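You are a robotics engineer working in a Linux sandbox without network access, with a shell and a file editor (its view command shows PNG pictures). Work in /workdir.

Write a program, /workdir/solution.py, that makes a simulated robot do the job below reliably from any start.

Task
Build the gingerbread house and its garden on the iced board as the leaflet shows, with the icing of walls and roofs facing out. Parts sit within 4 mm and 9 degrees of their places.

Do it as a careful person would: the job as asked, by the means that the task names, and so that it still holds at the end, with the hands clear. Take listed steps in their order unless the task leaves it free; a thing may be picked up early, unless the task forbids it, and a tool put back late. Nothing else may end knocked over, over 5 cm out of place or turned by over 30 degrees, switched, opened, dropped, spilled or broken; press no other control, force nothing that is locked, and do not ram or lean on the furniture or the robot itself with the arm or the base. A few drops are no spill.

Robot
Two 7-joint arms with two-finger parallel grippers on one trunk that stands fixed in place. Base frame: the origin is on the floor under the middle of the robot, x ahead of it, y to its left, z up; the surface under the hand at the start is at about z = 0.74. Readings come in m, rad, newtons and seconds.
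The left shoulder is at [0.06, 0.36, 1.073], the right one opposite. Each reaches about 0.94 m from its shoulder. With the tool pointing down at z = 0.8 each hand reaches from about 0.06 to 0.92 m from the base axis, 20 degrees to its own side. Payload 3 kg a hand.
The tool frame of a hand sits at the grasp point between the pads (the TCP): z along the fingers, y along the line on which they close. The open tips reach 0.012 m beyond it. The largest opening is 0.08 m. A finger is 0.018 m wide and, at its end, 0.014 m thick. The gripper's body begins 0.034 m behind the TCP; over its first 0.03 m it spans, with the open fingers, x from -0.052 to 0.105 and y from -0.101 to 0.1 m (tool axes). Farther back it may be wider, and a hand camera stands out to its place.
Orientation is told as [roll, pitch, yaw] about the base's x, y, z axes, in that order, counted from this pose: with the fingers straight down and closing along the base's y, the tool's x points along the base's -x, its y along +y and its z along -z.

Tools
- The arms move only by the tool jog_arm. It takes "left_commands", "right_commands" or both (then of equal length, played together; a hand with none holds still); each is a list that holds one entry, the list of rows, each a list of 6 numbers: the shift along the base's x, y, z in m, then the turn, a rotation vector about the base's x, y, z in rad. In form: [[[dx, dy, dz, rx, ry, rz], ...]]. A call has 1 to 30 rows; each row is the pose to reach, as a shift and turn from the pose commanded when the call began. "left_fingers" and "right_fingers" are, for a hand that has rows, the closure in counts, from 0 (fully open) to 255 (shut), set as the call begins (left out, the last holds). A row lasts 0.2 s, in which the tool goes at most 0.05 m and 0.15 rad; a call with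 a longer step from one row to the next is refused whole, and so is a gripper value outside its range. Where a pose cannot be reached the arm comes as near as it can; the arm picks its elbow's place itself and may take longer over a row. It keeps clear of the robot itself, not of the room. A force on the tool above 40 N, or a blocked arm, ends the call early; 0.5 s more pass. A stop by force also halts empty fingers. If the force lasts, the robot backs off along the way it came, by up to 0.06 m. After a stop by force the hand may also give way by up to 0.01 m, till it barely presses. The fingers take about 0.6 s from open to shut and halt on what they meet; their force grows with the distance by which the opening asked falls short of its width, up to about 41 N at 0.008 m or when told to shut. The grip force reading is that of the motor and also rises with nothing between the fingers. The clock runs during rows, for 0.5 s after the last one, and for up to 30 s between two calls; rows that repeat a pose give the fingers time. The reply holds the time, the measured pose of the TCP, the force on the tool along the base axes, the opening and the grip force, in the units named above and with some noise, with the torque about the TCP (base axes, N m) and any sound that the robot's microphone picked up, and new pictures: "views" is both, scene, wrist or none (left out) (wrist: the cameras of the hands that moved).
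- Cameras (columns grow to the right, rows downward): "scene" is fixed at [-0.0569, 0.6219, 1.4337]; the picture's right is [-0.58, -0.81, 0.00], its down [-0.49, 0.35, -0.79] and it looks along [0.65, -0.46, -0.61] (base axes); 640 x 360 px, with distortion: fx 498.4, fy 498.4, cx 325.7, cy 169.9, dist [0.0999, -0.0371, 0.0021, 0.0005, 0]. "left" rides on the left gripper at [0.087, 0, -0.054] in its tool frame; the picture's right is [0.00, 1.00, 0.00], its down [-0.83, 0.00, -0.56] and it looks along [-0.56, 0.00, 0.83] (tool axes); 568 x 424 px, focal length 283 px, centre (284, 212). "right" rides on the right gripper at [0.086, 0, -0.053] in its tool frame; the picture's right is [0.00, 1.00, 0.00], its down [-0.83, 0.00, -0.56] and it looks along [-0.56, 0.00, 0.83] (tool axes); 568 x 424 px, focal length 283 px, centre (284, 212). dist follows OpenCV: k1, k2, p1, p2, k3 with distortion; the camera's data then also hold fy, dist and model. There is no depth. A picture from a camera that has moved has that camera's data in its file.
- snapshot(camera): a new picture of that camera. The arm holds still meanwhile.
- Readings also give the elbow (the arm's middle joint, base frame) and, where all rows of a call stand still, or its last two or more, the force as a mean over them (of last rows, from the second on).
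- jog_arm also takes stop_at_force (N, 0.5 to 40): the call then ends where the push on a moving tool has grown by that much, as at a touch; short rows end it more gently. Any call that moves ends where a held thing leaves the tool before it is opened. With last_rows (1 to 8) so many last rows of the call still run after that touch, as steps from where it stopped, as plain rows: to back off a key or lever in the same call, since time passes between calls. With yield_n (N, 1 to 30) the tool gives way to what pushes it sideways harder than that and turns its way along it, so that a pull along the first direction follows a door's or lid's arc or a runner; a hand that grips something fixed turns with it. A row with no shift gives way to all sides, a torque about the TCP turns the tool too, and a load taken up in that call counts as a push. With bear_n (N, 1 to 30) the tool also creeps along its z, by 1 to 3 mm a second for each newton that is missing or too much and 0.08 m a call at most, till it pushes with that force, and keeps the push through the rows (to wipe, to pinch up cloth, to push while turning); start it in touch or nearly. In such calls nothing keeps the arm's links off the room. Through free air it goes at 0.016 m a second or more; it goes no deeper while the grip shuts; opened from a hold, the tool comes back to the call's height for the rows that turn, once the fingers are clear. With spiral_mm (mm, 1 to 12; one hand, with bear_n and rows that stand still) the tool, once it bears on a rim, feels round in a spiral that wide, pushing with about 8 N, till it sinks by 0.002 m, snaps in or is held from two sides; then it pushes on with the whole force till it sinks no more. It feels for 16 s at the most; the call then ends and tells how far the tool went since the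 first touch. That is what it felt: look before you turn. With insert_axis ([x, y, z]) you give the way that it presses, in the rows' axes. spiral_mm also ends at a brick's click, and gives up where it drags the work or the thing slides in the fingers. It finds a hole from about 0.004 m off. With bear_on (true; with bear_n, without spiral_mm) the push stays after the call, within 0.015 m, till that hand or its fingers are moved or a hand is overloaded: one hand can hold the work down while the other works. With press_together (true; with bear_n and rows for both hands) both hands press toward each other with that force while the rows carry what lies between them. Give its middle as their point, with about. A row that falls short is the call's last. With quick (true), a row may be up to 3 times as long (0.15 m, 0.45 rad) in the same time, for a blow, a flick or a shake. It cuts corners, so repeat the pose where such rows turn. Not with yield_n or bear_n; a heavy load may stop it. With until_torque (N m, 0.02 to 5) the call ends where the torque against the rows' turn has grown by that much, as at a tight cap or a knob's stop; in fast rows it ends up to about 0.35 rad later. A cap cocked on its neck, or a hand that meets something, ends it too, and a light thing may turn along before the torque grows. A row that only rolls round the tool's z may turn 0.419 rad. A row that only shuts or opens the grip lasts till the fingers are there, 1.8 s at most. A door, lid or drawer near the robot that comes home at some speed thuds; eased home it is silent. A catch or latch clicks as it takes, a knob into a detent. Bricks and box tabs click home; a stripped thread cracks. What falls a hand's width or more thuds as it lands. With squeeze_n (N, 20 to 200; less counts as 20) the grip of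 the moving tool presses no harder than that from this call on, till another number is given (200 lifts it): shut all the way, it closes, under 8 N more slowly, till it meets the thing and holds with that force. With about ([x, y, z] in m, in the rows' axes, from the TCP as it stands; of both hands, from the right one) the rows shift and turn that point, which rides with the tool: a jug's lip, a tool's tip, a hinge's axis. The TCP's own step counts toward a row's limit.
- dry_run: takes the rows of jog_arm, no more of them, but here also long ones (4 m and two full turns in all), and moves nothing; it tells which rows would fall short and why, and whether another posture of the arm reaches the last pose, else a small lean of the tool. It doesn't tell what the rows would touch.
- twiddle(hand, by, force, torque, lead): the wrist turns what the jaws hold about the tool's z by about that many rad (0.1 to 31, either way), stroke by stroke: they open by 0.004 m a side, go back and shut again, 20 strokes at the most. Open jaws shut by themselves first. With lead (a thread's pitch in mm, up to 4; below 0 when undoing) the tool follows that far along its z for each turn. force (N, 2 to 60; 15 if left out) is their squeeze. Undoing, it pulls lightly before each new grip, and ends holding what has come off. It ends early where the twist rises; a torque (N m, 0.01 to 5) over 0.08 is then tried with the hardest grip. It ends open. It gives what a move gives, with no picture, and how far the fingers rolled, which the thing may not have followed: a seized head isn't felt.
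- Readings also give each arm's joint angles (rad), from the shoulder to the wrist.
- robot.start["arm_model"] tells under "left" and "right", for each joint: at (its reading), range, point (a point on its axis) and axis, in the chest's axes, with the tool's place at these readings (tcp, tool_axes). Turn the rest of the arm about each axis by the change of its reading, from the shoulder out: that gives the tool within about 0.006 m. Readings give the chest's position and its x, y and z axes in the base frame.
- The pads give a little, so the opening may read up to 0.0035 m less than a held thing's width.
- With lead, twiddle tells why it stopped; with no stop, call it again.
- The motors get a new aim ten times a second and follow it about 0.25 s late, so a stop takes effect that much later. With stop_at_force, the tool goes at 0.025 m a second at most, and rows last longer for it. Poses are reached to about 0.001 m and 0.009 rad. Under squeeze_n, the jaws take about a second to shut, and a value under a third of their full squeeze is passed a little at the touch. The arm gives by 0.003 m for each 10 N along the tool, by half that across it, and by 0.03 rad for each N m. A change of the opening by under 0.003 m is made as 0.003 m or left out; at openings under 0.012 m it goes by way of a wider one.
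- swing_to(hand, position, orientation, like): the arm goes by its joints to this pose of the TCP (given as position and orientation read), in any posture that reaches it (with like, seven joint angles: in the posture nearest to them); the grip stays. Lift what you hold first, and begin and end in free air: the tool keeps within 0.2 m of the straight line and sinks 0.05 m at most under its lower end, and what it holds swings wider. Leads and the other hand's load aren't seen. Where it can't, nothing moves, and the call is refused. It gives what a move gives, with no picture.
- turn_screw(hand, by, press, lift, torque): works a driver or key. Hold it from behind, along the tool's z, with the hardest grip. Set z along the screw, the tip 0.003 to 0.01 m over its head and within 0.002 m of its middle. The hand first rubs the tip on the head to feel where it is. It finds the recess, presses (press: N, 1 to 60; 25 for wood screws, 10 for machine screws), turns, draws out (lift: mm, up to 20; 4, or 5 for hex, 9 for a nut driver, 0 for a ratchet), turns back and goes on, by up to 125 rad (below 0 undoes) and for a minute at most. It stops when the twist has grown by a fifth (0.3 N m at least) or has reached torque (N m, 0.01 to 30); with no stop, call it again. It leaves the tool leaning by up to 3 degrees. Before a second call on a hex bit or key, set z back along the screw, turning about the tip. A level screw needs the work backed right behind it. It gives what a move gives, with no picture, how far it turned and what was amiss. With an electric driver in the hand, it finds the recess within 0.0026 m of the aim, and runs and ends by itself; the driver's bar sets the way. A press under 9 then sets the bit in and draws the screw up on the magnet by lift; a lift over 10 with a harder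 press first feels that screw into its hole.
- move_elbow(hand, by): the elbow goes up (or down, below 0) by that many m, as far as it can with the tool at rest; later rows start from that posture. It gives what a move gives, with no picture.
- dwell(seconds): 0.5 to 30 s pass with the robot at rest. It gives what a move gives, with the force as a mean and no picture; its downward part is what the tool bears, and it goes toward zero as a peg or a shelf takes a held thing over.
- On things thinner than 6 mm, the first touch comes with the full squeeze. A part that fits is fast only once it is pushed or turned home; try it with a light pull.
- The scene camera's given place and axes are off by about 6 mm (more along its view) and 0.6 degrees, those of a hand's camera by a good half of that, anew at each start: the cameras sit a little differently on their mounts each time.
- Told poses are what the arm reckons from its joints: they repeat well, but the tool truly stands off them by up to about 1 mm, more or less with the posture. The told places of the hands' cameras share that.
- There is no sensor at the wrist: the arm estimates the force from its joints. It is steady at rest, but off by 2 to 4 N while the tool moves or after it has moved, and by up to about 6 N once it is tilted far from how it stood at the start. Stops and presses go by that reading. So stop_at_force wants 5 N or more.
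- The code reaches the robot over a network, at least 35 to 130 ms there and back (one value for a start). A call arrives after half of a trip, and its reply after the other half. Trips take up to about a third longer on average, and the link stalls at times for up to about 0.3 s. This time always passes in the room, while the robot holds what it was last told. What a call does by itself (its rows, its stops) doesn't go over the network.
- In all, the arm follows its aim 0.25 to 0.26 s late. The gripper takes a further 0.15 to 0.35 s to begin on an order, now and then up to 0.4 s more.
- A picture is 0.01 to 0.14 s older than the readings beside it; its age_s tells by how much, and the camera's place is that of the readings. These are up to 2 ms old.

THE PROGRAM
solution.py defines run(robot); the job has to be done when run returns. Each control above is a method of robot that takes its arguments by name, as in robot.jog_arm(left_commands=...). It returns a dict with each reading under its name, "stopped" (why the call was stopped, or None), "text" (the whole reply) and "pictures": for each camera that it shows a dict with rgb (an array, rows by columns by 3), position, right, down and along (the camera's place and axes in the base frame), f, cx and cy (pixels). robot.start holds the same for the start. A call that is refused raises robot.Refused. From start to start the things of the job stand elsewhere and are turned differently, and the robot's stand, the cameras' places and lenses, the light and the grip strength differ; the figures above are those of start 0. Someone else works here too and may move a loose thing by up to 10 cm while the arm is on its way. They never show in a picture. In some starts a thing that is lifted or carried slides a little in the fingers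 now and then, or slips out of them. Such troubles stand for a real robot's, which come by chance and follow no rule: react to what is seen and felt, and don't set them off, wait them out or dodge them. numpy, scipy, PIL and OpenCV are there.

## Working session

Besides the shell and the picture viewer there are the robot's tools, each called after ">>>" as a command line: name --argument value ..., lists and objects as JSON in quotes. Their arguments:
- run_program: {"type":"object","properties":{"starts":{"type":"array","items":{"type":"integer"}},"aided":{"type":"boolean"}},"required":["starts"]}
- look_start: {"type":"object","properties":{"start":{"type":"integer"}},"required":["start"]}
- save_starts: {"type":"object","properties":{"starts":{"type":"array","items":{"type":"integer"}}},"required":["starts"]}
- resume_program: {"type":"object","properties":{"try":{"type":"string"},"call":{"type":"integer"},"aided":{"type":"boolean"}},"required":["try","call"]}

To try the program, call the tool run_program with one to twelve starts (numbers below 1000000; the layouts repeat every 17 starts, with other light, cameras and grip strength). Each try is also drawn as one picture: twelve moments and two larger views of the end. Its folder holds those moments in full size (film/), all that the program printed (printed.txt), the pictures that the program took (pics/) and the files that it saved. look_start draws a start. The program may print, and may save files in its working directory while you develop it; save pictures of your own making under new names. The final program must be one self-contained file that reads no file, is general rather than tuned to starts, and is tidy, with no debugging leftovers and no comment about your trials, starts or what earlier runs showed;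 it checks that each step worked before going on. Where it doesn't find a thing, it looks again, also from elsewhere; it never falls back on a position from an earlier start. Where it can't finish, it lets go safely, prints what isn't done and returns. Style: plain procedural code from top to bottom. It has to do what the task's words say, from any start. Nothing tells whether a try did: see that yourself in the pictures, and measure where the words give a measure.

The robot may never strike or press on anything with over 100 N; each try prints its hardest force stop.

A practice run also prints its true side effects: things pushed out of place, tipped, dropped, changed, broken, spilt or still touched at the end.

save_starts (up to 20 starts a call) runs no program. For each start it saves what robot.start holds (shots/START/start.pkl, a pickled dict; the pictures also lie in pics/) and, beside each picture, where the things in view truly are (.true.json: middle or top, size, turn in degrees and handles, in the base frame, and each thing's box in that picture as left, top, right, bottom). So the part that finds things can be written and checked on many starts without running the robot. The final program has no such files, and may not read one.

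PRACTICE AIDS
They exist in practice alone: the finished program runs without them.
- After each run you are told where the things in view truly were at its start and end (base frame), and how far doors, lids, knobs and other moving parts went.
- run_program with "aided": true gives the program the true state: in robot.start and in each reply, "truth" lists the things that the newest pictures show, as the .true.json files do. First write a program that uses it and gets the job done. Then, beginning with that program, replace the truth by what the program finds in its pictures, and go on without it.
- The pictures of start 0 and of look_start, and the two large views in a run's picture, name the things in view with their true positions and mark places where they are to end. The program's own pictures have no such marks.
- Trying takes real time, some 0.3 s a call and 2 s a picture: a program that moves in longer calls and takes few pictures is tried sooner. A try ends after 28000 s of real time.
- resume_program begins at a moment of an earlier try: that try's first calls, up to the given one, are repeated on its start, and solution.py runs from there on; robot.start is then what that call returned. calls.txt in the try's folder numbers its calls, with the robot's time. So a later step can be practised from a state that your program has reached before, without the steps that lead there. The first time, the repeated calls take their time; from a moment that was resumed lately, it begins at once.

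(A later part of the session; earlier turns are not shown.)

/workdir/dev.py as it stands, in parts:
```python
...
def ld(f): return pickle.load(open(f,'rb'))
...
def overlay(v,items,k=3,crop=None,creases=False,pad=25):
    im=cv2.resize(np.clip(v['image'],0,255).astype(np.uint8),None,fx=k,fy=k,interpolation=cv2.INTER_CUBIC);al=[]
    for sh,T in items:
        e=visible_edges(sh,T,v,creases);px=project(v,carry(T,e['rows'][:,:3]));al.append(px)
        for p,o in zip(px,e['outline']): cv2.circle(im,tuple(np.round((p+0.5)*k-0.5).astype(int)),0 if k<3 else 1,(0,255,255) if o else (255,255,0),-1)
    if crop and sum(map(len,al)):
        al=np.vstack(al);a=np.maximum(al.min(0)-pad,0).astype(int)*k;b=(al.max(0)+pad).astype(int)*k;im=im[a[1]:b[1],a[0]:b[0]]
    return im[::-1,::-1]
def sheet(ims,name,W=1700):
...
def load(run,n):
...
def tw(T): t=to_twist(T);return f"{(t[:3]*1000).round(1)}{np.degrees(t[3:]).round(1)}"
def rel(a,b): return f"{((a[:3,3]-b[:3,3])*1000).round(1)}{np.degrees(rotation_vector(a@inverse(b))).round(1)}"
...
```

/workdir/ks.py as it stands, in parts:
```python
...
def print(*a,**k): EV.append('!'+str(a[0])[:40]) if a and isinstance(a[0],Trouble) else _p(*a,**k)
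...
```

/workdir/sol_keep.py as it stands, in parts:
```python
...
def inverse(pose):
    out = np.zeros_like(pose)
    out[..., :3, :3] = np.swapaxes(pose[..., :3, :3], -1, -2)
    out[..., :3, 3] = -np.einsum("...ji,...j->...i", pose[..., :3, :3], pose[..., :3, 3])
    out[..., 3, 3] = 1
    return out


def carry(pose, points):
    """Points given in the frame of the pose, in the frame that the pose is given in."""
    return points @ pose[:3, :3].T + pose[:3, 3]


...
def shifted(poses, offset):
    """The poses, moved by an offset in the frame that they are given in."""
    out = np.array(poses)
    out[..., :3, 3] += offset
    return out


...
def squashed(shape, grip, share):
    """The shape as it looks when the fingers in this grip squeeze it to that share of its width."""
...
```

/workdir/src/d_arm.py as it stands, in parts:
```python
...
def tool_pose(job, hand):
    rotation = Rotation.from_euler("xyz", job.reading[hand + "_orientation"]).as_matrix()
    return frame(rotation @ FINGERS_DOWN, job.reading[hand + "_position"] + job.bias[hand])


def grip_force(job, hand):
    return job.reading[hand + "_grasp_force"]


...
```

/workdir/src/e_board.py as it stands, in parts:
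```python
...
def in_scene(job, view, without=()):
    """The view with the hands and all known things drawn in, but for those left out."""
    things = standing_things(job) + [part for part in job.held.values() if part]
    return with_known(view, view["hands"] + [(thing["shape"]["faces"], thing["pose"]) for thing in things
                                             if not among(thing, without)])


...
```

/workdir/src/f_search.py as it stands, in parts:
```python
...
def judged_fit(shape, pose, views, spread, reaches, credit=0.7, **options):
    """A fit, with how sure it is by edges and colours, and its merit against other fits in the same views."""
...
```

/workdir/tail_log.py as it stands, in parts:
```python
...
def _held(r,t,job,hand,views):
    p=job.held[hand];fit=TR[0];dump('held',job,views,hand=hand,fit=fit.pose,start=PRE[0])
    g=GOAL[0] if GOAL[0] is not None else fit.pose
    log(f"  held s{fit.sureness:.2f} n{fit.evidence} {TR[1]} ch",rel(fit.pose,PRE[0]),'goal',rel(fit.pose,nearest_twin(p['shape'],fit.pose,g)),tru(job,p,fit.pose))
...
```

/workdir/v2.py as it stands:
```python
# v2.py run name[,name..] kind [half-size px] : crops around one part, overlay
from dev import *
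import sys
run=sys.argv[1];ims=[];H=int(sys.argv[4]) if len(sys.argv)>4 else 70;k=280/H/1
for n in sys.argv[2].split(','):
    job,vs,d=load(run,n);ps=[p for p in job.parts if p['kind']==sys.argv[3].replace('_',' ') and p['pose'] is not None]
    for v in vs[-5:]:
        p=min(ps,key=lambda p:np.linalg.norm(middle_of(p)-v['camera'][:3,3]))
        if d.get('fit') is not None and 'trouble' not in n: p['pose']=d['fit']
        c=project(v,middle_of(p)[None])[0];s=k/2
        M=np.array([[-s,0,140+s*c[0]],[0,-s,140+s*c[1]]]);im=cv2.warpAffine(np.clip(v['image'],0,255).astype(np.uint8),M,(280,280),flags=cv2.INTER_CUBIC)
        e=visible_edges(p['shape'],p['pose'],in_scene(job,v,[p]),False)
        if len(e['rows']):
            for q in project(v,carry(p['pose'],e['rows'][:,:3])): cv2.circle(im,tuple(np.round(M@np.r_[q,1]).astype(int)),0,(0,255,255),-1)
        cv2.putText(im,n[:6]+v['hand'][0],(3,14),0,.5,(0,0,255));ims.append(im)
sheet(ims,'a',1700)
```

```bash
cd /workdir && for r in 120 123 125 129 130; do echo == $r; grep "PLACED \(roof\|ridge\|chimney\|door gable\|window\)\|CALIB 0\|^.*END \(left roof\|right roof\|ridge\|chim\)" runs/023_start$r/log.txt | sed -E 's/\[ +/[/g; s/ +\]/]/g; s/  +/ /g; s/array//g' | cut -c1-200 | tail -11; done; sed -n '/^def judged_fit/,/^def refit/p' src/f_search.py
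```

```text
== 120
[71 126s] CALIB 0.75 3s [720. -1.1 760.7][-0. -0. -0.] [('[-2.4 -0.3 -5.1][-0. -0. 0.2]', ([0.2, 0.3, -0.3]), ([0.2, -0.5, -0.7])), ('[-2.3 2.8 4.7][-0.1 0.3 -0.3]', ([-0. , -0.5, -0.9]), ([-0.1, -0.6
[156 308s] PLACED window gable s0.94 n549 stay/1 [-0.2 0.4 -0.1][0. 0. -0.1] TRUE[0.2 1.1 1.8] yaw90.0 tilt0
[184 363s] PLACED door gable s0.86 n433 stay/2 [0.3 -0.2 0.][0. 0. 0.2] TRUE[-0.3 0.6 1.8] yaw-90.0 tilt0
[486 1136s] PLACED roof s0.92 n468 MOVED from 0.68/2 [1.9 0.6 0.3][-0. 0.3 0.1] TRUE[-0.1 5.5 5.8] yaw-90.0 tilt45
[515 1182s] PLACED roof s0.85 n298 MOVED from 0.54/2 [-1.4 0.3 0.4][0.3 0.1 0.5] TRUE[0.6 -3.9 5.5] yaw90.0 tilt45
[543 1231s] PLACED ridge s0.90 n238 MOVED from 0.52/2 [0.3 0.9 -0.4][0. 0. 0.1] TRUE[-0.4 0.3 1.5] yaw0.0 tilt0
[570 1280s] PLACED chimney s0.68 n146 MOVED from 0.33/5 [-1.8 -0.5 0.6][0. 0. -0.] TRUE[0.6 1.1 0.5] yaw90.0 tilt0
[938 2007s] END left roof [2. 0.5 0.3][-0. 0.3 0.1]
[938 2007s] END right roof [-1.3 0.2 0.4][0.3 0.1 0.5]
[938 2007s] END ridge [0.5 0.8 -0.4][0. 0. 0.1]
[938 2007s] END chimney [-1.4 0. 0.6][0. 0. -0.]
== 123
[71 123s] CALIB 0.72 3s [669.5 99.5 760.8][0. -0.2 -0.] [('[2.4 0.6 -6.6][0. 0.1 0.2]', ([-0.1, -0.3, -0.2]), ([-0.1, -1.2, -0.5])), ('[1.8 -0.4 9.5][-0.1 0.1 -0.1]', ([0.3, 0.1, -0.8]), ([0.1, -0.1, 
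[157 302s] PLACED window gable s0.87 n546 stay/2 [0. 0.4 -0.3][-0. 0.2 0.2] TRUE[0.6 0.5 1.7] yaw90.0 tilt0
[188 362s] PLACED door gable s0.80 n467 stay/2 [0.4 -0.7 0.][-0. 0.2 0.2] TRUE[0.2 0.5 1.7] yaw-90.0 tilt0
[255 486s] PLACED roof s0.81 n386 stay/2 [-0.3 0.1 0.6][0.2 0.2 -0.1] TRUE[0.9 5.8 5.3] yaw90.0 tilt45
[283 537s] PLACED roof s0.88 n171 MOVED from 0.46/2 [0.7 -1.3 -0.2][-0. 0. -0.1] TRUE[0.7 -4.7 6.1] yaw-90.0 tilt45
[314 595s] PLACED ridge s0.94 n262 MOVED from 0.58/2 [0.3 0.4 -0.7][-0. 0.2 0.1] TRUE[0.1 -0.5 1.6] yaw0.0 tilt0
[339 636s] PLACED chimney s0.91 n123 MOVED from 0.60/2 [-0.3 -0.8 -0.3][-0. 0.2 -0.2] TRUE[0.7 1.3 1.3] yaw90.0 tilt0
[686 1307s] END left roof [-0.1 -0.3 0.6][0.2 0.2 -0.1]
[686 1307s] END right roof [1.1 -1.7 -0.2][-0. 0. -0.1]
[686 1307s] END ridge [0.7 0. -0.7][-0. 0.2 0.1]
[686 1307s] END chimney [0.2 -0.8 -0.3][-0. 0.2 -0.2]
== 125
[71 117s] CALIB 0.75 3s [670.3 149.8 761.2][-0.1 -0.1 -0.] [('[-0.2 -2.2 -3.6][-0.5 -0.2 -0.2]', ([-0.3, 0.2, -0.3]), ([-0.8, -0.7, -1.1])), ('[2. -4.3 0.][-0.2 -0. -0.4]', ([0.5, -0.1, -0.5]), ([0.1,
[224 461s] PLACED window gable s0.89 n490 stay/1 [0.3 -0.3 -0.1][0.1 0.1 -0.2] TRUE[-0.4 0.3 1.3] yaw90.0 tilt0
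[251 515s] PLACED door gable s0.72 n259 stay/2 [-0.4 0. 0.][0.1 0.1 0.1] TRUE[0.2 -0.1 1.3] yaw-90.0 tilt0
[333 662s] PLACED roof s0.87 n395 MOVED from 0.57/2 [-1.8 -0.4 0.4][-0.1 0.3 -0.2] TRUE[-0.3 5.4 5.2] yaw90.0 tilt45
[363 719s] PLACED roof s0.92 n284 stay/1 [-0.9 -0.2 0.5][-0.1 -0. 0.4] TRUE[-0.3 -4.6 5.] yaw91.0 tilt45
[396 785s] PLACED ridge s0.90 n223 stay/1 [-0.1 -0.5 0.1][0.1 0.1 0.] TRUE[-0. 0.5 0.5] yaw0.0 tilt0
[422 828s] PLACED chimney s0.88 n154 MOVED from 0.67/2 [-0.7 0.3 -0.1][0.1 0.1 -0.1] TRUE[-0.3 0.1 0.7] yaw-89.0 tilt0
[930 1715s] END left roof [-1.9 -0.3 0.4][-0.1 0.3 -0.2]
[930 1715s] END right roof [-1. -0.1 0.5][-0.1 -0. 0.4]
[930 1715s] END ridge [-0.1 -0.4 0.1][0.1 0.1 0.]
[930 1715s] END chimney [-0.8 0. -0.1][0.1 0.1 -0.1]
== 129
[68 100s] CALIB 0.71 4s [570.4 -0.3 761.6][-0. -0. 0.] [('[1.7 3.3 0.4][-0.2 0.1 0.1]', ([-0. , -0.2, 0.1]), ([0.1, -0.9, -0.1])), ('[2.3 2.3 0.][-0.1 -0.1 -0.]', ([0.3, 0.2, -0.6]), ([0.2, 0.1, -0.4]
[173 302s] PLACED window gable s0.78 n523 stay/2 [-0.1 -0.6 -0.][0. 0. -0.2] TRUE[-0.2 0.3 0.9] yaw90.0 tilt0
[205 366s] PLACED door gable s0.57 n449 stay/5 [-0.5 0.1 0.][0. 0. -0.4] TRUE[0.3 0.4 0.9] yaw-90.0 tilt0
[328 598s] PLACED roof s0.81 n443 stay/2 [0.4 -0.1 0.2][-0.5 0.2 -0.1] TRUE[-0.6 4.6 4.8] yaw-90.0 tilt45
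[358 650s] PLACED roof s0.95 n359 MOVED from 0.86/2 [1.2 -1.4 -0.3][-0.1 -0.2 0.4] TRUE[0.2 -4.8 5.5] yaw-90.0 tilt45
[404 739s] PLACED ridge s0.90 n216 MOVED from 0.51/2 [0.6 -0.9 -1.8][0. 0. 0.4] TRUE[0.4 0.7 2.] yaw0.0 tilt0
[470 882s] PLACED chimney s0.74 n140 stay/2 [-0. -0.4 0.3][0. 0. 0.] TRUE[-0.5 0.6 -0.1] yaw-90.0 tilt0
[940 1745s] END left roof [0.2 -0.7 0.2][-0.5 0.2 -0.1]
[940 1745s] END right roof [0.6 -1.9 -0.3][-0.1 -0.2 0.4]
[940 1745s] END ridge [0.2 -1.4 -1.8][0. 0. 0.4]
[940 1745s] END chimney [0.1 -1.3 0.3][0. 0. 0.]
== 130
[72 125s] CALIB 0.73 3s [719.2 49.3 760.2][-0. -0.2 -0.1] [('[1.9 1.9 0.4][0.5 0.3 -0.2]', ([0.3, 0.6, -0.7]), ([-0.5, 0.8, -1.])), ('[1.4 -1.3 2.5][0.1 0.4 0.2]', ([-0.1, -0.5, -0.6]), ([-0.2, -0.3, 
[162 302s] PLACED window gable s0.93 n503 stay/1 [-0. 0.1 -0.3][0. 0.2 0.1] TRUE[0.8 1.1 2.3] yaw90.0 tilt0
[192 357s] PLACED door gable s0.66 n433 stay/5 [-0.2 0.1 2.1][0. 0.2 -0.] TRUE[0. 1.1 0.2] yaw-91.0 tilt0
[305 556s] PLACED roof s0.85 n366 MOVED from 0.63/2 [-2.1 0.4 0.3][-0.4 0.1 -0.1] TRUE[1.1 5.7 6.3] yaw90.0 tilt45
[332 602s] PLACED roof s0.90 n324 MOVED from 0.52/2 [-1.5 -1.1 0.6][0.7 0.5 -0.2] TRUE[0.8 -4.1 6.1] yaw90.0 tilt45
[362 652s] PLACED ridge s0.92 n278 MOVED from 0.60/2 [-0.1 0.1 -0.5][0. 0.2 0.] TRUE[1. -0. 1.9] yaw0.0 tilt0
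[389 700s] PLACED chimney s0.76 n142 MOVED from 0.64/2 [-0.4 -1.2 -0.4][0. 0.2 -0.1] TRUE[1.4 1.1 1.8] yaw-90.0 tilt0
[782 1426s] END left roof [-1.8 1.5 0.5][0. 0.2 -0.2]
[782 1426s] END right roof [-1.4 -1.5 0.6][0.7 0.5 -0.2]
[782 1426s] END ridge [0.1 -0.3 -0.5][0. 0.2 0.]
[782 1426s] END chimney [-0.2 -1.5 -0.4][0. 0.2 -0.1]
def judged_fit(shape, pose, views, spread, reaches, credit=0.7, **options):
    """A fit, with how sure it is by edges and colours, and its merit against other fits in the same views."""
    pose, share, evidence = fit_pose(shape, pose, views, spread, reaches, **options)
    score, seen = colour_score(shape, pose[None], views, 600, credit)
    colour = step_up(score[0] / (seen[0] + 0.01), -0.4, 0.3)
    return SimpleNamespace(pose=pose, sureness=share * colour, colour=colour, views=views, evidence=evidence,
                           merit=share * colour * max(score[0], 0.01) * shape["surface"][:, 6].sum())


def tracked_fit(job, shape, pose, views, spread, about, tries):
    """Fits a part that has most likely stayed at the pose. A fit farther off, by about spread, has to be clearly better."""
    stayed = judged_fit(shape, pose, views, np.minimum(spread, np.repeat([0.25 * MM, 0.003], 3)), (2.5, 2, 2),
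                        about=about, creases=True)
    fits = []
    while len(fits) < tries and max(fit.sureness for fit in fits + [stayed]) < (0.88, 0.75, 0.75, 0.75, SURE)[min(len(fits), 4)]:
        start = about @ from_twist(job.random.normal(size=6) * spread * min(len(fits) / 6, 1.5)) @ inverse(about) @ pose
        fits.append(judged_fit(shape, start, views, spread, (9, 7, 5, 4, 3, 2, 2, 2), about=about, creases=True))
    moved = max(fits, key=lambda fit: fit.sureness * fit.merit, default=stayed)
    more = moved.merit > stayed.merit and moved.sureness * moved.evidence > stayed.sureness * stayed.evidence
    return moved if more and moved.sureness > stayed.sureness + 0.08 else stayed


def is_doubtful(fit):
    """Whether the views speak against a fit. Few edges may stand out where a part is seen against its like."""
    return fit.sureness < 0.3 if fit.evidence > 40 else fit.colour < 0.4


def settled(job, shape, pose):
    """The pose of a resting part, set level and onto the floor under it where it is nearly so."""
    middle = carry(pose, shape["middle"])
    axis = np.abs(pose[2, :3]).argmax()
    level = turn(*np.cross(pose[:3, axis] * np.sign(pose[2, axis]), UP))
    level = shift(*middle) @ level @ shift(*-middle) @ pose
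    if np.linalg.norm(carry(level, shape["corners"]) - carry(pose, shape["corners"]), axis=1).max() > 2.5 * MM:
        return pose
    floors = job.table + np.array([0, BOARD_HEIGHT - SLOT_DEPTH, BOARD_HEIGHT] + [RACK_FLOOR] * shape["plate"])
    fall = min(floors - lowest_corner(shape, level[None])[0], key=abs)
    return shifted(level, fall * UP * (abs(fall) < 2 * MM))


def intrusion(job, shape, pose, without):
    """The share of the shape's skin that would lie inside the table or inside other things."""
    skin, middle = carry(pose, shape["skin"][::2]), carry(pose, shape["middle"])
    inside = skin[:, 2] < job.table - 2.5 * MM
    for thing in standing_things(job):
        reach = shape["radius"] + thing["shape"]["radius"]
        if not among(thing, without) and np.linalg.norm(middle_of(thing) - middle) < reach:
            inside |= distance_from(thing["shape"], thing["pose"], skin) < -2 * MM
    return inside.mean()


def refit(job, shape, pose, views, without=()):
```

```bash
cd /workdir && for r in 120 125 130; do echo == $r; grep -B3 "PLACED roof" runs/023_start$r/log.txt | sed -E 's/\[ +/[/g; s/ +\]/]/g; s/  +/ /g; s/array//g' | cut -c1-170 | grep -v "^--"; grep "PLAN roof" runs/023_start$r/log.txt | sed -E 's/\[ +/[/g; s/ +\]/]/g; s/  +/ /g' | cut -c1-150; done; sed -n '/^def squashed/,/^def /p' src/*.py
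```

```text
== 120
[476 1124s] held s0.72 n467 MOVED from 0.64/5 ch [1.1 -0.1 -0.6][-0.1 0. 0.2] goal [1. 0.3 27.4][0.3 0. 0.] TRUE[-0. 4.9 5.8] yaw-90.0 tilt45
[479 1127s] held s0.77 n481 stay/2 ch [-0.2 0.2 0.3][-0.2 0.2 0.] goal [-0.1 0.1 11.][0.1 0.2 0.] TRUE[-0. 5.1 6.1] yaw-90.0 tilt45
[482 1131s] held s0.76 n389 stay/2 ch [0.2 -0.1 0.3][0. 0. 0.] goal [0.1 0.2 1.2][0.1 0.1 0.1] TRUE[-0.2 4.9 5.9] yaw-90.0 tilt45
[486 1136s] PLACED roof s0.92 n468 MOVED from 0.68/2 [1.9 0.6 0.3][-0. 0.3 0.1] TRUE[-0.1 5.5 5.8] yaw-90.0 tilt45
[503 1167s] held s0.80 n481 MOVED from 0.35/2 ch [0.3 0. -0.9][-1.9 1. -0.9] goal [0.3 -0.3 26.6][-1.7 1.2 -1.1] TRUE[-1.2 -3.1 5.2] yaw87.0 tilt45
[507 1172s] held s0.82 n432 stay/2 ch [-0.2 0.6 -0.1][0.1 0.1 0.] goal [0.4 0.3 11.3][0. 0.4 -0.2] TRUE[-1.6 -3. 4.7] yaw89.0 tilt46
[511 1176s] held s0.78 n329 stay/2 ch [-0.2 0.5 -0.2][-0.2 0.1 0.2] goal [0.4 -0.2 0.8][-0.2 0.4 -0.2] TRUE[-0.6 -3.6 5.4] yaw89.0 tilt45
[515 1182s] PLACED roof s0.85 n298 MOVED from 0.54/2 [-1.4 0.3 0.4][0.3 0.1 0.5] TRUE[0.6 -3.9 5.5] yaw90.0 tilt45
[455 1081s] PLAN roof 1s l w21 p[0 -17 27] z[-0.22 -0.14 -0.97] c0.9 g7.7 s0.0 > l w21 p[0 -17 27] z[0. -0.5 -0.87] c1.0 g8.0 s0.0 GOAL
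[486 1136s] PLAN roof 1s r w21 p[-2 -17 28] z[-0.23 0.12 -0.97] c0.9 g7.7 s0.0 > r w21 p[-2 -17 28] z[-0.13 0.52 -0.84] c1.0 g8.0 s0.0 GOAL
== 125
[322 649s] held s0.74 n417 MOVED from 0.66/5 ch [1.8 -0.3 0.][0.4 -0.1 -0.2] goal [1.9 0.8 27.8][0.3 -0. 0.] TRUE[-3. 5.1 4.7] yaw90.0 tilt45
[325 652s] held s0.64 n357 stay/5 ch [0.1 0.2 -0.2][0.1 -0. 0.] goal [0.3 0.1 10.7][0.4 -0.1 -0.4] TRUE[-2.6 4.7 4.7] yaw90.0 tilt44
[329 657s] held s0.64 n296 stay/5 ch [-0.1 -0.1 0.6][0. 0. -0.1] goal [0.2 0.1 0.9][0.1 0.3 0.] TRUE[-3.2 4.8 4.7] yaw90.0 tilt45
[333 662s] PLACED roof s0.87 n395 MOVED from 0.57/2 [-1.8 -0.4 0.4][-0.1 0.3 -0.2] TRUE[-0.3 5.4 5.2] yaw90.0 tilt45
[352 706s] held s0.88 n280 MOVED from 0.67/2 ch [-0.2 1.1 -0.1][-0.8 -1. 0.4] goal [-0.4 0.2 27.6][-0.9 -1. 0.2] TRUE[-0.1 -6.8 4.6] yaw91.0 tilt45
[356 710s] held s0.86 n248 stay/2 ch [0.1 -0.1 -0.1][-0.1 0.1 0.] goal [-0.2 0.1 10.8][0. -0. 0.2] TRUE[0.1 -6. 3.8] yaw90.0 tilt46
[359 714s] held s0.81 n223 stay/2 ch [-0.2 -0.1 -0.1][-0. -0. 0.] goal [-1. 0. 0.8][-0. -0.1 0.2] TRUE[-0.2 -6.9 3.7] yaw90.0 tilt46
[363 719s] PLACED roof s0.92 n284 stay/1 [-0.9 -0.2 0.5][-0.1 -0. 0.4] TRUE[-0.3 -4.6 5.] yaw91.0 tilt45
[307 621s] PLAN roof 1s l w21 p[0 -17 35] z[-0.26 -0.04 -0.97] c0.9 g6.5 s0.0 > l w21 p[0 -17 35] z[0. -0.5 -0.87] c1.0 g8.0 s0.0 GOAL
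[333 662s] PLAN roof 1s l w21 p[0 -16 31] z[0. -0. -1.] c0.5 g8.0 s0.0 > l w21 p[0 -16 31] z[0. 0.71 -0.71] c0.8 g8.0 s0.0 GOAL
== 130
[293 543s] held s0.75 n436 MOVED from 0.62/2 ch [1.1 1.2 0.3][-1.2 0. 0.1] goal [1. 2. 27.9][-1.2 -0.1 0.4] TRUE[1.1 5.4 6.] yaw90.0 tilt45
[297 547s] held s0.81 n414 stay/2 ch [0.1 -0.2 0.1][-0. 0.1 -0.] goal [0.2 -0.2 10.7][-0.1 -0.3 -0.2] TRUE[0.6 5.2 5.8] yaw89.0 tilt44
[301 552s] held s0.70 n287 stay/2 ch [-0.3 -0.2 -0.1][0.1 -0. -0.] goal [-0.5 -0.1 1.3][-0.1 -0.3 -0.2] TRUE[0.3 5. 6.2] yaw89.0 tilt45
[305 556s] PLACED roof s0.85 n366 MOVED from 0.63/2 [-2.1 0.4 0.3][-0.4 0.1 -0.1] TRUE[1.1 5.7 6.3] yaw90.0 tilt45
[321 590s] held s0.72 n422 MOVED from 0.17/5 ch [1. 2.5 -3.9][-2.2 1.8 -0.] goal [0.3 0.9 23.5][-2.2 1.7 0.1] TRUE[-1.7 -4. 6.] yaw88.0 tilt42
[325 594s] held s0.71 n402 stay/2 ch [-0.1 -0.2 -0.3][-0.1 -0. 0.1] goal [0. 0.2 10.5][-0.3 0. 0.2] TRUE[-1. -4. 5.8] yaw90.0 tilt44
[328 598s] held s0.77 n324 stay/2 ch [0.1 -0.1 0.][-0.1 -0.1 0.1] goal [0.1 -0. 1.][-0.3 0. 0.3] TRUE[-1.2 -3.7 6.2] yaw90.0 tilt45
[332 602s] PLACED roof s0.90 n324 MOVED from 0.52/2 [-1.5 -1.1 0.6][0.7 0.5 -0.2] TRUE[0.8 -4.1 6.1] yaw90.0 tilt45
[278 512s] PLAN roof 1s l w21 p[0 -18 33] z[-0.48 -0.15 -0.87] c0.9 g7.2 s0.0 > l w21 p[0 -18 33] z[0. -0.26 -0.97] c1.0 g8.0 s0.0 GOAL
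[305 556s] PLAN roof 1s r w21 p[2 -17 34] z[-0.18 0.19 -0.97] c0.9 g7.7 s0.0 > r w21 p[2 -17 34] z[-0.13 0.52 -0.84] c1.0 g8.0 s0.0 GOAL
def squashed(shape, grip, share):
    """The shape as it looks when the fingers in this grip squeeze it to that share of its width."""
    solids = []
    for solid in shape["solids"]:
        local = inverse(solid["place"]) @ grip
        line, centre = local[:3, 1], local[:3, 3]
        rings = [ring - (1 - share) * np.outer((ring - centre[::2]) @ line[::2], line[::2]) for ring in solid["rings"]]
        ends = [y - (1 - share) * (y - centre[1]) * line[1] ** 2 for y in (solid["low"][1], solid["high"][1])]
        solids.append(prism([ring / MM for ring in rings], *np.array(ends) / MM, solid["colour"], solid["place"],
                            solid["taper"]))
    return shape | make_shape(solids)


def is_round(shape):
```

```bash
cd /workdir && export OMP_NUM_THREADS=1 && cat > t59.py <<'E'
exec(open('/workdir/dev.py').read())
import sys
ims=[]
for run,n in (('023_start125','0325_held'),('023_start120','0479_held'),('023_start130','0325_held')):
    job,vs,d=load(run,n);hand=d['hand'];part=job.held[hand];tool=shifted(tool_pose(job,hand),job.sag[hand]);views=[in_scene(job,v,[part]) for v in vs]
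    print(run,job.reading[hand+'_opening'],grip_force(job,hand),tw(job.in_hand[hand]), 'knob in tool',carry(job.in_hand[hand],np.array([0,-.011,.031]))*1e3)
    for sq in (0,.4,.77,1.1,1.5):
        shape=squashed(part['shape'],inverse(job.in_hand[hand]),1-sq/21)
        f=judged_fit(shape,part['pose'],views,np.array([4*MM,.9*MM,4*MM,.015,.07,.015]),(9,7,5,4,3,2,2,2),about=tool,creases=True)
        print('  ',sq,f'{f.sureness:.2f}',f.evidence,rel(f.pose,part['pose']))
    shape=squashed(part['shape'],inverse(job.in_hand[hand]),1-.77/21)
    ims+=[overlay(v,[(shape,part['pose'])],k=1) for v in views]
sheet(ims,'a',1720)
E
python t59.py
```

```text
023_start125 0.0201 6.9 [-37.5   1.9   9.2][58.4 58.7 75.7] knob in tool [-4.745  2.105  6.335]
   0 0.63 366 [ 1.5  0.1 -0.1][ 0.2 -0.   0. ]
   0.4 0.64 358 [ 0.4  0.1 -0.1][ 0.2 -0.   0. ]
   0.77 0.61 349 [-1.7 -0.7  0.1][-0.8  0.  -0.9]
   1.1 0.84 351 [-1.5  0.2 -0.1][ 0.3 -0.   0. ]
   1.5 0.65 341 [-0.2  0.1 -0.1][ 0.3 -0.   0.1]
023_start120 0.02 8.0 [-21.8  -0.9  24.4][80.5 80.1 61.2] knob in tool [ 5.179 -1.019  5.658]
   0 0.65 487 [ 2.1  0.5 -0.4][-0.2  0.1 -0. ]
   0.4 0.68 478 [ 0.9  0.5 -0.4][-0.2  0.2 -0. ]
   0.77 0.67 482 [-0.8  0.9 -1.3][ 0.   0.  -0.1]
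   1.1 0.79 470 [-0.8  0.4 -0. ][-0.2  0.1 -0.1]
   1.5 0.55 467 [-0.7 -0.2  1.5][-0.6 -0.3 -0.2]
023_start130 0.0197 9.8 [-34.2  14.1  16.1][73.8 38.2 55.2] knob in tool [-5.329 -0.892 11.183]
   0 0.62 416 [0.1 0.2 0.2][ 0.  -0.6  0.6]
   0.4 0.64 408 [0.  0.1 0.1][-0.  -0.3  0.3]
   0.77 0.81 401 [-0.1  0.3 -0.4][-0.6  0.  -0. ]
   1.1 0.92 398 [-0.6  0.1 -0.4][-0.3  0.4 -0. ]
   1.5 0.83 391 [-1.1 -0.3 -0.3][ 0.   0.6 -0.4]
```

View /workdir/pics/a.png

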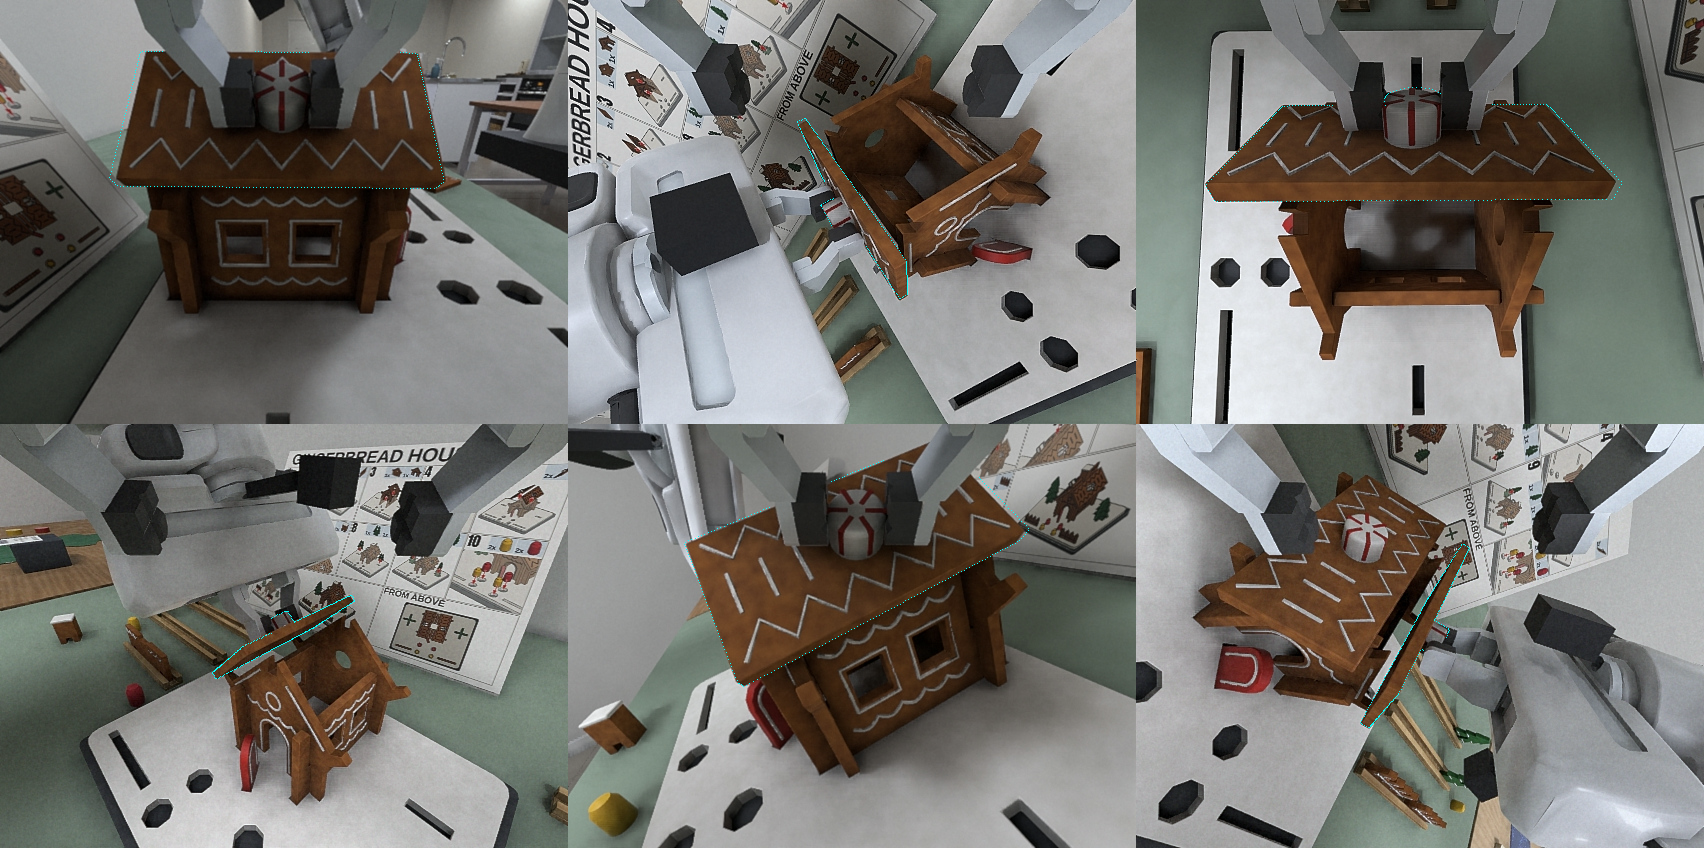

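```bash
cd /workdir && export OMP_NUM_THREADS=1 OPENBLAS_NUM_THREADS=1 && cat > t60.py <<'E'
exec(open('/workdir/dev.py').read())
import sys,os
for run in sys.argv[1:]:
  last=None
  for f in sorted(glob.glob(f'runs/{run}/d*_held.pkl')):
    d=ld(f);hand=d['hand']
    if d['width'][hand]<THIN: continue
    kind=d['parts'][d['held'][hand][0]][0];key=d['held'][hand][0]
    if 'gumdrop' in kind or key==last: continue
    last=key
    job,vs,d=load(run,os.path.basename(f)[1:-4]);part=job.held[hand];tool=shifted(tool_pose(job,hand),job.sag[hand]);views=[in_scene(job,v,[part]) for v in vs];w=job.width[hand]
    res=[]
    for sq in np.arange(0,2.3,.2):
        shape=squashed(part['shape'],inverse(job.in_hand[hand]),1-sq*MM/w)
        fit=judged_fit(shape,part['pose'],views,np.array([4*MM,.9*MM,4*MM,.015,.07,.015]),(9,7,5,4,3,2,2,2),about=tool,creases=True);res.append((fit.sureness,sq))
    print(run[-3:],kind,f'w{w*1e3:.1f} under {w*1e3-job.reading[hand+"_opening"]*1e3:.1f} F{grip_force(job,hand)} model {min(grip_force(job,hand),20)/13.5:.2f} best {max(res)[1]:.1f}',' '.join(f'{100*s:.0f}' for s,_ in res),flush=True)
E
python t60.py 023_start120 023_start123 023_start125 > o1.txt & python t60.py 023_start127 023_start129 023_start130 > o2.txt; wait; cat o1.txt o2.txt | sort -k2,2 -s
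```

```text
120 chimney w27.4 under 0.6 F6.1 model 0.45 best 1.8 73 74 75 76 76 73 82 86 85 86 84 75
123 chimney w23.4 under 0.5 F8.4 model 0.62 best 1.4 68 71 72 72 75 81 82 82 76 74 70 68
125 chimney w27.4 under 0.3 F5.1 model 0.38 best 1.2 67 79 76 76 80 80 82 75 70 69 70 67
127 chimney w27.4 under 0.6 F6.9 model 0.51 best 1.4 65 65 64 63 66 69 69 72 69 67 64 57
129 chimney w27.4 under 0.6 F9.3 model 0.69 best 1.6 58 56 58 63 62 60 69 70 71 69 67 61
130 chimney w23.4 under 0.2 F4.8 model 0.36 best 1.4 68 69 80 83 86 89 91 92 89 87 83 82
120 door w25.0 under 1.3 F6.4 model 0.47 best 1.2 61 64 66 80 82 90 92 90 89 90 88 74
120 roof w21.0 under 1.0 F7.8 model 0.58 best 1.2 70 66 64 73 74 82 87 84 63 63 63 63
120 roof w21.0 under 1.0 F7.6 model 0.56 best 1.2 73 77 79 79 85 84 92 88 81 67 82 81
123 roof w21.0 under 1.0 F9.7 model 0.72 best 1.2 54 56 61 62 68 74 90 86 82 77 75 74
123 roof w21.0 under 1.0 F10.3 model 0.76 best 1.2 68 69 73 75 88 91 91 88 81 86 88 90
125 roof w21.0 under 0.9 F6.9 model 0.51 best 1.0 73 75 74 75 79 91 84 79 75 70 70 68
125 roof w21.0 under 0.9 F7.5 model 0.56 best 1.0 69 76 79 90 95 97 96 94 74 57 57 55
127 roof w21.0 under 1.0 F9.5 model 0.70 best 1.2 80 79 85 87 87 91 92 90 86 86 84 80
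127 roof w21.0 under 1.0 F10.0 model 0.74 best 1.4 56 56 59 74 79 89 90 90 83 77 69 68
129 roof w21.0 under 1.4 F13.9 model 1.03 best 1.4 65 67 67 74 76 77 78 89 79 73 70 75
129 roof w21.0 under 1.4 F12.9 model 0.96 best 1.4 57 56 57 57 71 85 89 90 89 82 69 71
130 roof w21.0 under 1.1 F10.2 model 0.76 best 1.2 69 69 70 72 74 79 91 83 74 77 78 74
130 roof w21.0 under 1.3 F10.0 model 0.74 best 1.2 63 65 67 69 75 81 92 89 82 80 72 72
120 short fir tip w32.0 under 1.1 F7.9 model 0.59 best 2.2 64 66 69 70 72 75 78 80 81 81 82 82
123 short fir tip w32.0 under 1.3 F9.5 model 0.70 best 1.8 61 62 65 65 65 70 73 73 79 82 82 82
125 short fir tip w32.0 under 1.3 F8.6 model 0.64 best 1.2 64 68 71 71 77 80 84 84 84 84 83 79
127 short fir tip w32.0 under 1.1 F8.3 model 0.61 best 2.2 62 62 66 68 67 71 77 78 81 81 83 83
129 short fir tip w41.4 under 2.1 F11.5 model 0.85 best 2.0 55 58 57 57 58 57 58 59 60 61 62 61
130 short fir tip w32.0 under 1.4 F9.1 model 0.67 best 2.2 53 61 64 65 64 71 73 70 76 78 81 83
120 tall fir tip w37.0 under 1.4 F8.0 model 0.59 best 2.2 65 65 70 73 75 77 78 79 80 80 82 82
123 tall fir tip w37.0 under 0.9 F9.2 model 0.68 best 1.2 67 70 72 76 77 77 80 78 78 77 75 76
125 tall fir tip w37.0 under 1.2 F6.5 model 0.48 best 2.2 67 69 70 73 75 78 80 81 82 83 84 85
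127 tall fir tip w37.0 under 1.1 F8.1 model 0.60 best 1.8 60 64 68 71 74 75 79 82 83 84 83 80
129 tall fir tip w37.0 under 0.7 F15.3 model 1.13 best 0.8 74 74 74 74 75 71 69 71 70 64 63 61
130 tall fir tip w37.0 under 1.4 F9.1 model 0.67 best 1.8 59 61 61 64 67 68 71 74 77 79 78 76
```

```bash
cd /workdir && export OMP_NUM_THREADS=1 && grep -n "^SURE\|^LIKELY\|^CERTAIN" src/*.py; python v2.py 023_start129 0626_held,0630_trouble,0646_held,0659_held short_fir_tip 90; cat src/c_vision.py | sed -n '/^def visible_edges/,$p'
```

```text
src/f_search.py:8:CERTAIN, SURE, LIKELY = 0.8, 0.55, 0.38    # shares of a part's edges that have to be seen
def visible_edges(shape, pose, view, creases=False):
    """The points of the shape's edges that stand out in the view, in the shape's frame."""
    eye = view["camera"][:3, 3]
    edges = shape["edges"]
    to_eye = carry(inverse(pose), eye) - edges[:, :3]
    facing = [np.sum(unit(to_eye) * edges[:, k:k + 3], 1) for k in (6, 9)]
    outline = (facing[0] > 0) != (facing[1] > 0)
    sharp = (np.minimum(*facing) > 0.12) & (np.sum(edges[:, 6:9] * edges[:, 9:12], 1) < 0.75)
    points = carry(pose, edges[:, :3])
    wanted = edges[:, 2] > -1e-6 if shape is BOARD else outline | (sharp & creases)
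    keep = np.flatnonzero(wanted & pixel_index(view, points)[1])
    edges, outline, points, colours = edges[keep], outline[keep], points[keep], shape["edge_colours"][keep]
    if shape is BOARD:
        return dict(rows=edges, outline=outline | True, colours=colours, telling=outline | True)
    outward = unit(np.cross(edges[:, 3:6], to_eye[keep]))
    outward *= np.sign(np.sum(outward * (edges[:, 6:9] + edges[:, 9:12]), 1) + 1e-9)[:, None]
    outward = outward @ pose[:3, :3].T
    beyond = points + 1.5 * outward * np.linalg.norm(to_eye[keep], axis=1, keepdims=True) / view["f"]
    clear = ~hides(shape, pose, eye, points + 0.3 * MM * outward * outline[:, None], 0.8 * MM)
    outline &= ~hides(shape, pose, eye, eye + 3 * (beyond - eye))
    clear &= outline | creases
    behind = np.array(COLOURS)[view["known"][pixel_index(view, beyond)[0]]]
    return dict(rows=edges[clear], outline=outline[clear], colours=colours[clear],
                telling=(outline & (behind != colours))[clear])


def match_edges(edges, pose, view, reach):
    """Looks across each edge point for the edge in the picture, up to reach pixels away.

    Gives the points, how their pixel moves across the edge per metre, the pixels still to go, their
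    weights in a fit, and how clearly each edge was seen."""
    rows = edges["rows"]
    points = carry(pose, rows[:, :3])
    if not len(rows):
        return points, points, *np.zeros((3, 0))
    pixels = project(view, points)
    along = project(view, carry(pose, rows[:, :3] + rows[:, 3:6] * rows[:, 12:])) - pixels
    length = np.linalg.norm(along, axis=1)
    along = unit(along)
    across = along[:, ::-1] * [1, -1]
    outward = project(view, carry(pose, rows[:, :3] + 0.2 * MM * (rows[:, 6:9] + rows[:, 9:12]))) - pixels
    across *= np.sign(np.sum(across * outward, 1) + 1e-9)[:, None]
    offsets = np.arange(-reach - 2, reach + 2.01, 0.5)
    line = pixels[:, None] + across[:, None] * offsets[:, None]
    profile = sum(sample(view["image"], line + k * along[:, None]) for k in (-0.8, 0, 0.8)) / 3
    slope = np.linalg.norm(profile[:, 5:-3] - profile[:, 3:-5], axis=2)
    level = np.linalg.norm(profile[:, 4:-4], axis=2) + 40
    own = np.zeros(line.shape[:2], np.float32)
    for colour in set(edges["colours"]):
        own[edges["colours"] == colour] = sample(view["maps"][colour], line[edges["colours"] == colour]) / 255
    inside, outside = own[:, :-8], own[:, 8:]
    likely = np.where(edges["outline"][:, None], (0.05 + inside) * (1.15 - outside), 0.5 * inside * outside)
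    peak = (slope[:, 1:-1] >= slope[:, :-2]) & (slope[:, 1:-1] > slope[:, 2:])
    score = (np.minimum(slope / level, 0.2) * likely * np.exp(-(offsets[4:-4] / reach) ** 2))[:, 1:-1] * peak
    best = score.argmax(1) + 1
    index = np.arange(len(rows))
    before, at, after = [slope[index, best + k] for k in (-1, 0, 1)]
    found = offsets[4:-4][best] + 0.25 * np.clip((before - after) / np.minimum(before - 2 * at + after, -1e-6), -1, 1)
    strength = step_up(at / level[index, best], 0.02, 0.08) * np.minimum(likely[index, best] * 1.5, 1)
    strength *= peak[index, best - 1]
    local = carry(inverse(view["camera"]), points)
    gradient = np.c_[across, -np.sum(across * local[:, :2], 1) / local[:, 2]] * view["f"] / local[:, 2:]
    return points, gradient @ view["camera"][:3, :3].T, found, strength * np.minimum(length / 2, 1), strength


def motion_effect(points, gradient, about):
    """How the pixels move across their edges for a small shift and turn given in the frame about."""
    return np.c_[gradient @ about[:3, :3], np.cross(points - about[:3, 3], gradient) @ about[:3, :3]]


def robust_solve(effect, misses, weights, offset, spread, width):
    """The step that best removes the misses (pixels) while offset + step stays within its spread."""
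    step = np.zeros(len(offset))
    for _ in range(4):
        trust = weights / (1 + ((misses - effect @ step) / width) ** 2) ** 2
        normal = effect.T @ (effect * trust[:, None]) + np.diag(spread ** -2.0)
        step = np.linalg.solve(normal, effect.T @ (trust * misses) - offset / spread ** 2)
    return step


def fit_pose(shape, pose, views, spread, reaches, about=None, creases=False):
    """Moves a shape till its edges lie on those in the views.

    The pose stays near its first value by spread: shifts and turns in the frame about, or the shape's middle.
    Gives the pose, the share of its edges that was found, and how many of their points were in sight."""
    about = pose @ shift(*shape["middle"]) if about is None else about
    held, twist = inverse(about) @ pose, np.zeros(6)
    for count, reach in enumerate(reaches):
        if count % 2 == 0:
            edges = [visible_edges(shape, pose, view, creases) for view in views]
        matches = [(*match_edges(seen, pose, view, reach), seen["telling"]) for seen, view in zip(edges, views)]
        points, gradient, misses, weights, strength, telling = [np.concatenate(column) for column in zip(*matches)]
        effect = motion_effect(points, gradient, shifted(about, about[:3, :3] @ twist[:3]))
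        step = robust_solve(effect, misses, weights, twist, spread, max(reach / 3, 0.7))
        twist += step
        pose = about @ from_twist(twist) @ held
    found = (strength > 0.35) & (np.abs(misses - effect @ step) < 1.2)
    return pose, (found & telling).sum() / (telling.sum() + 5), telling.sum()
```

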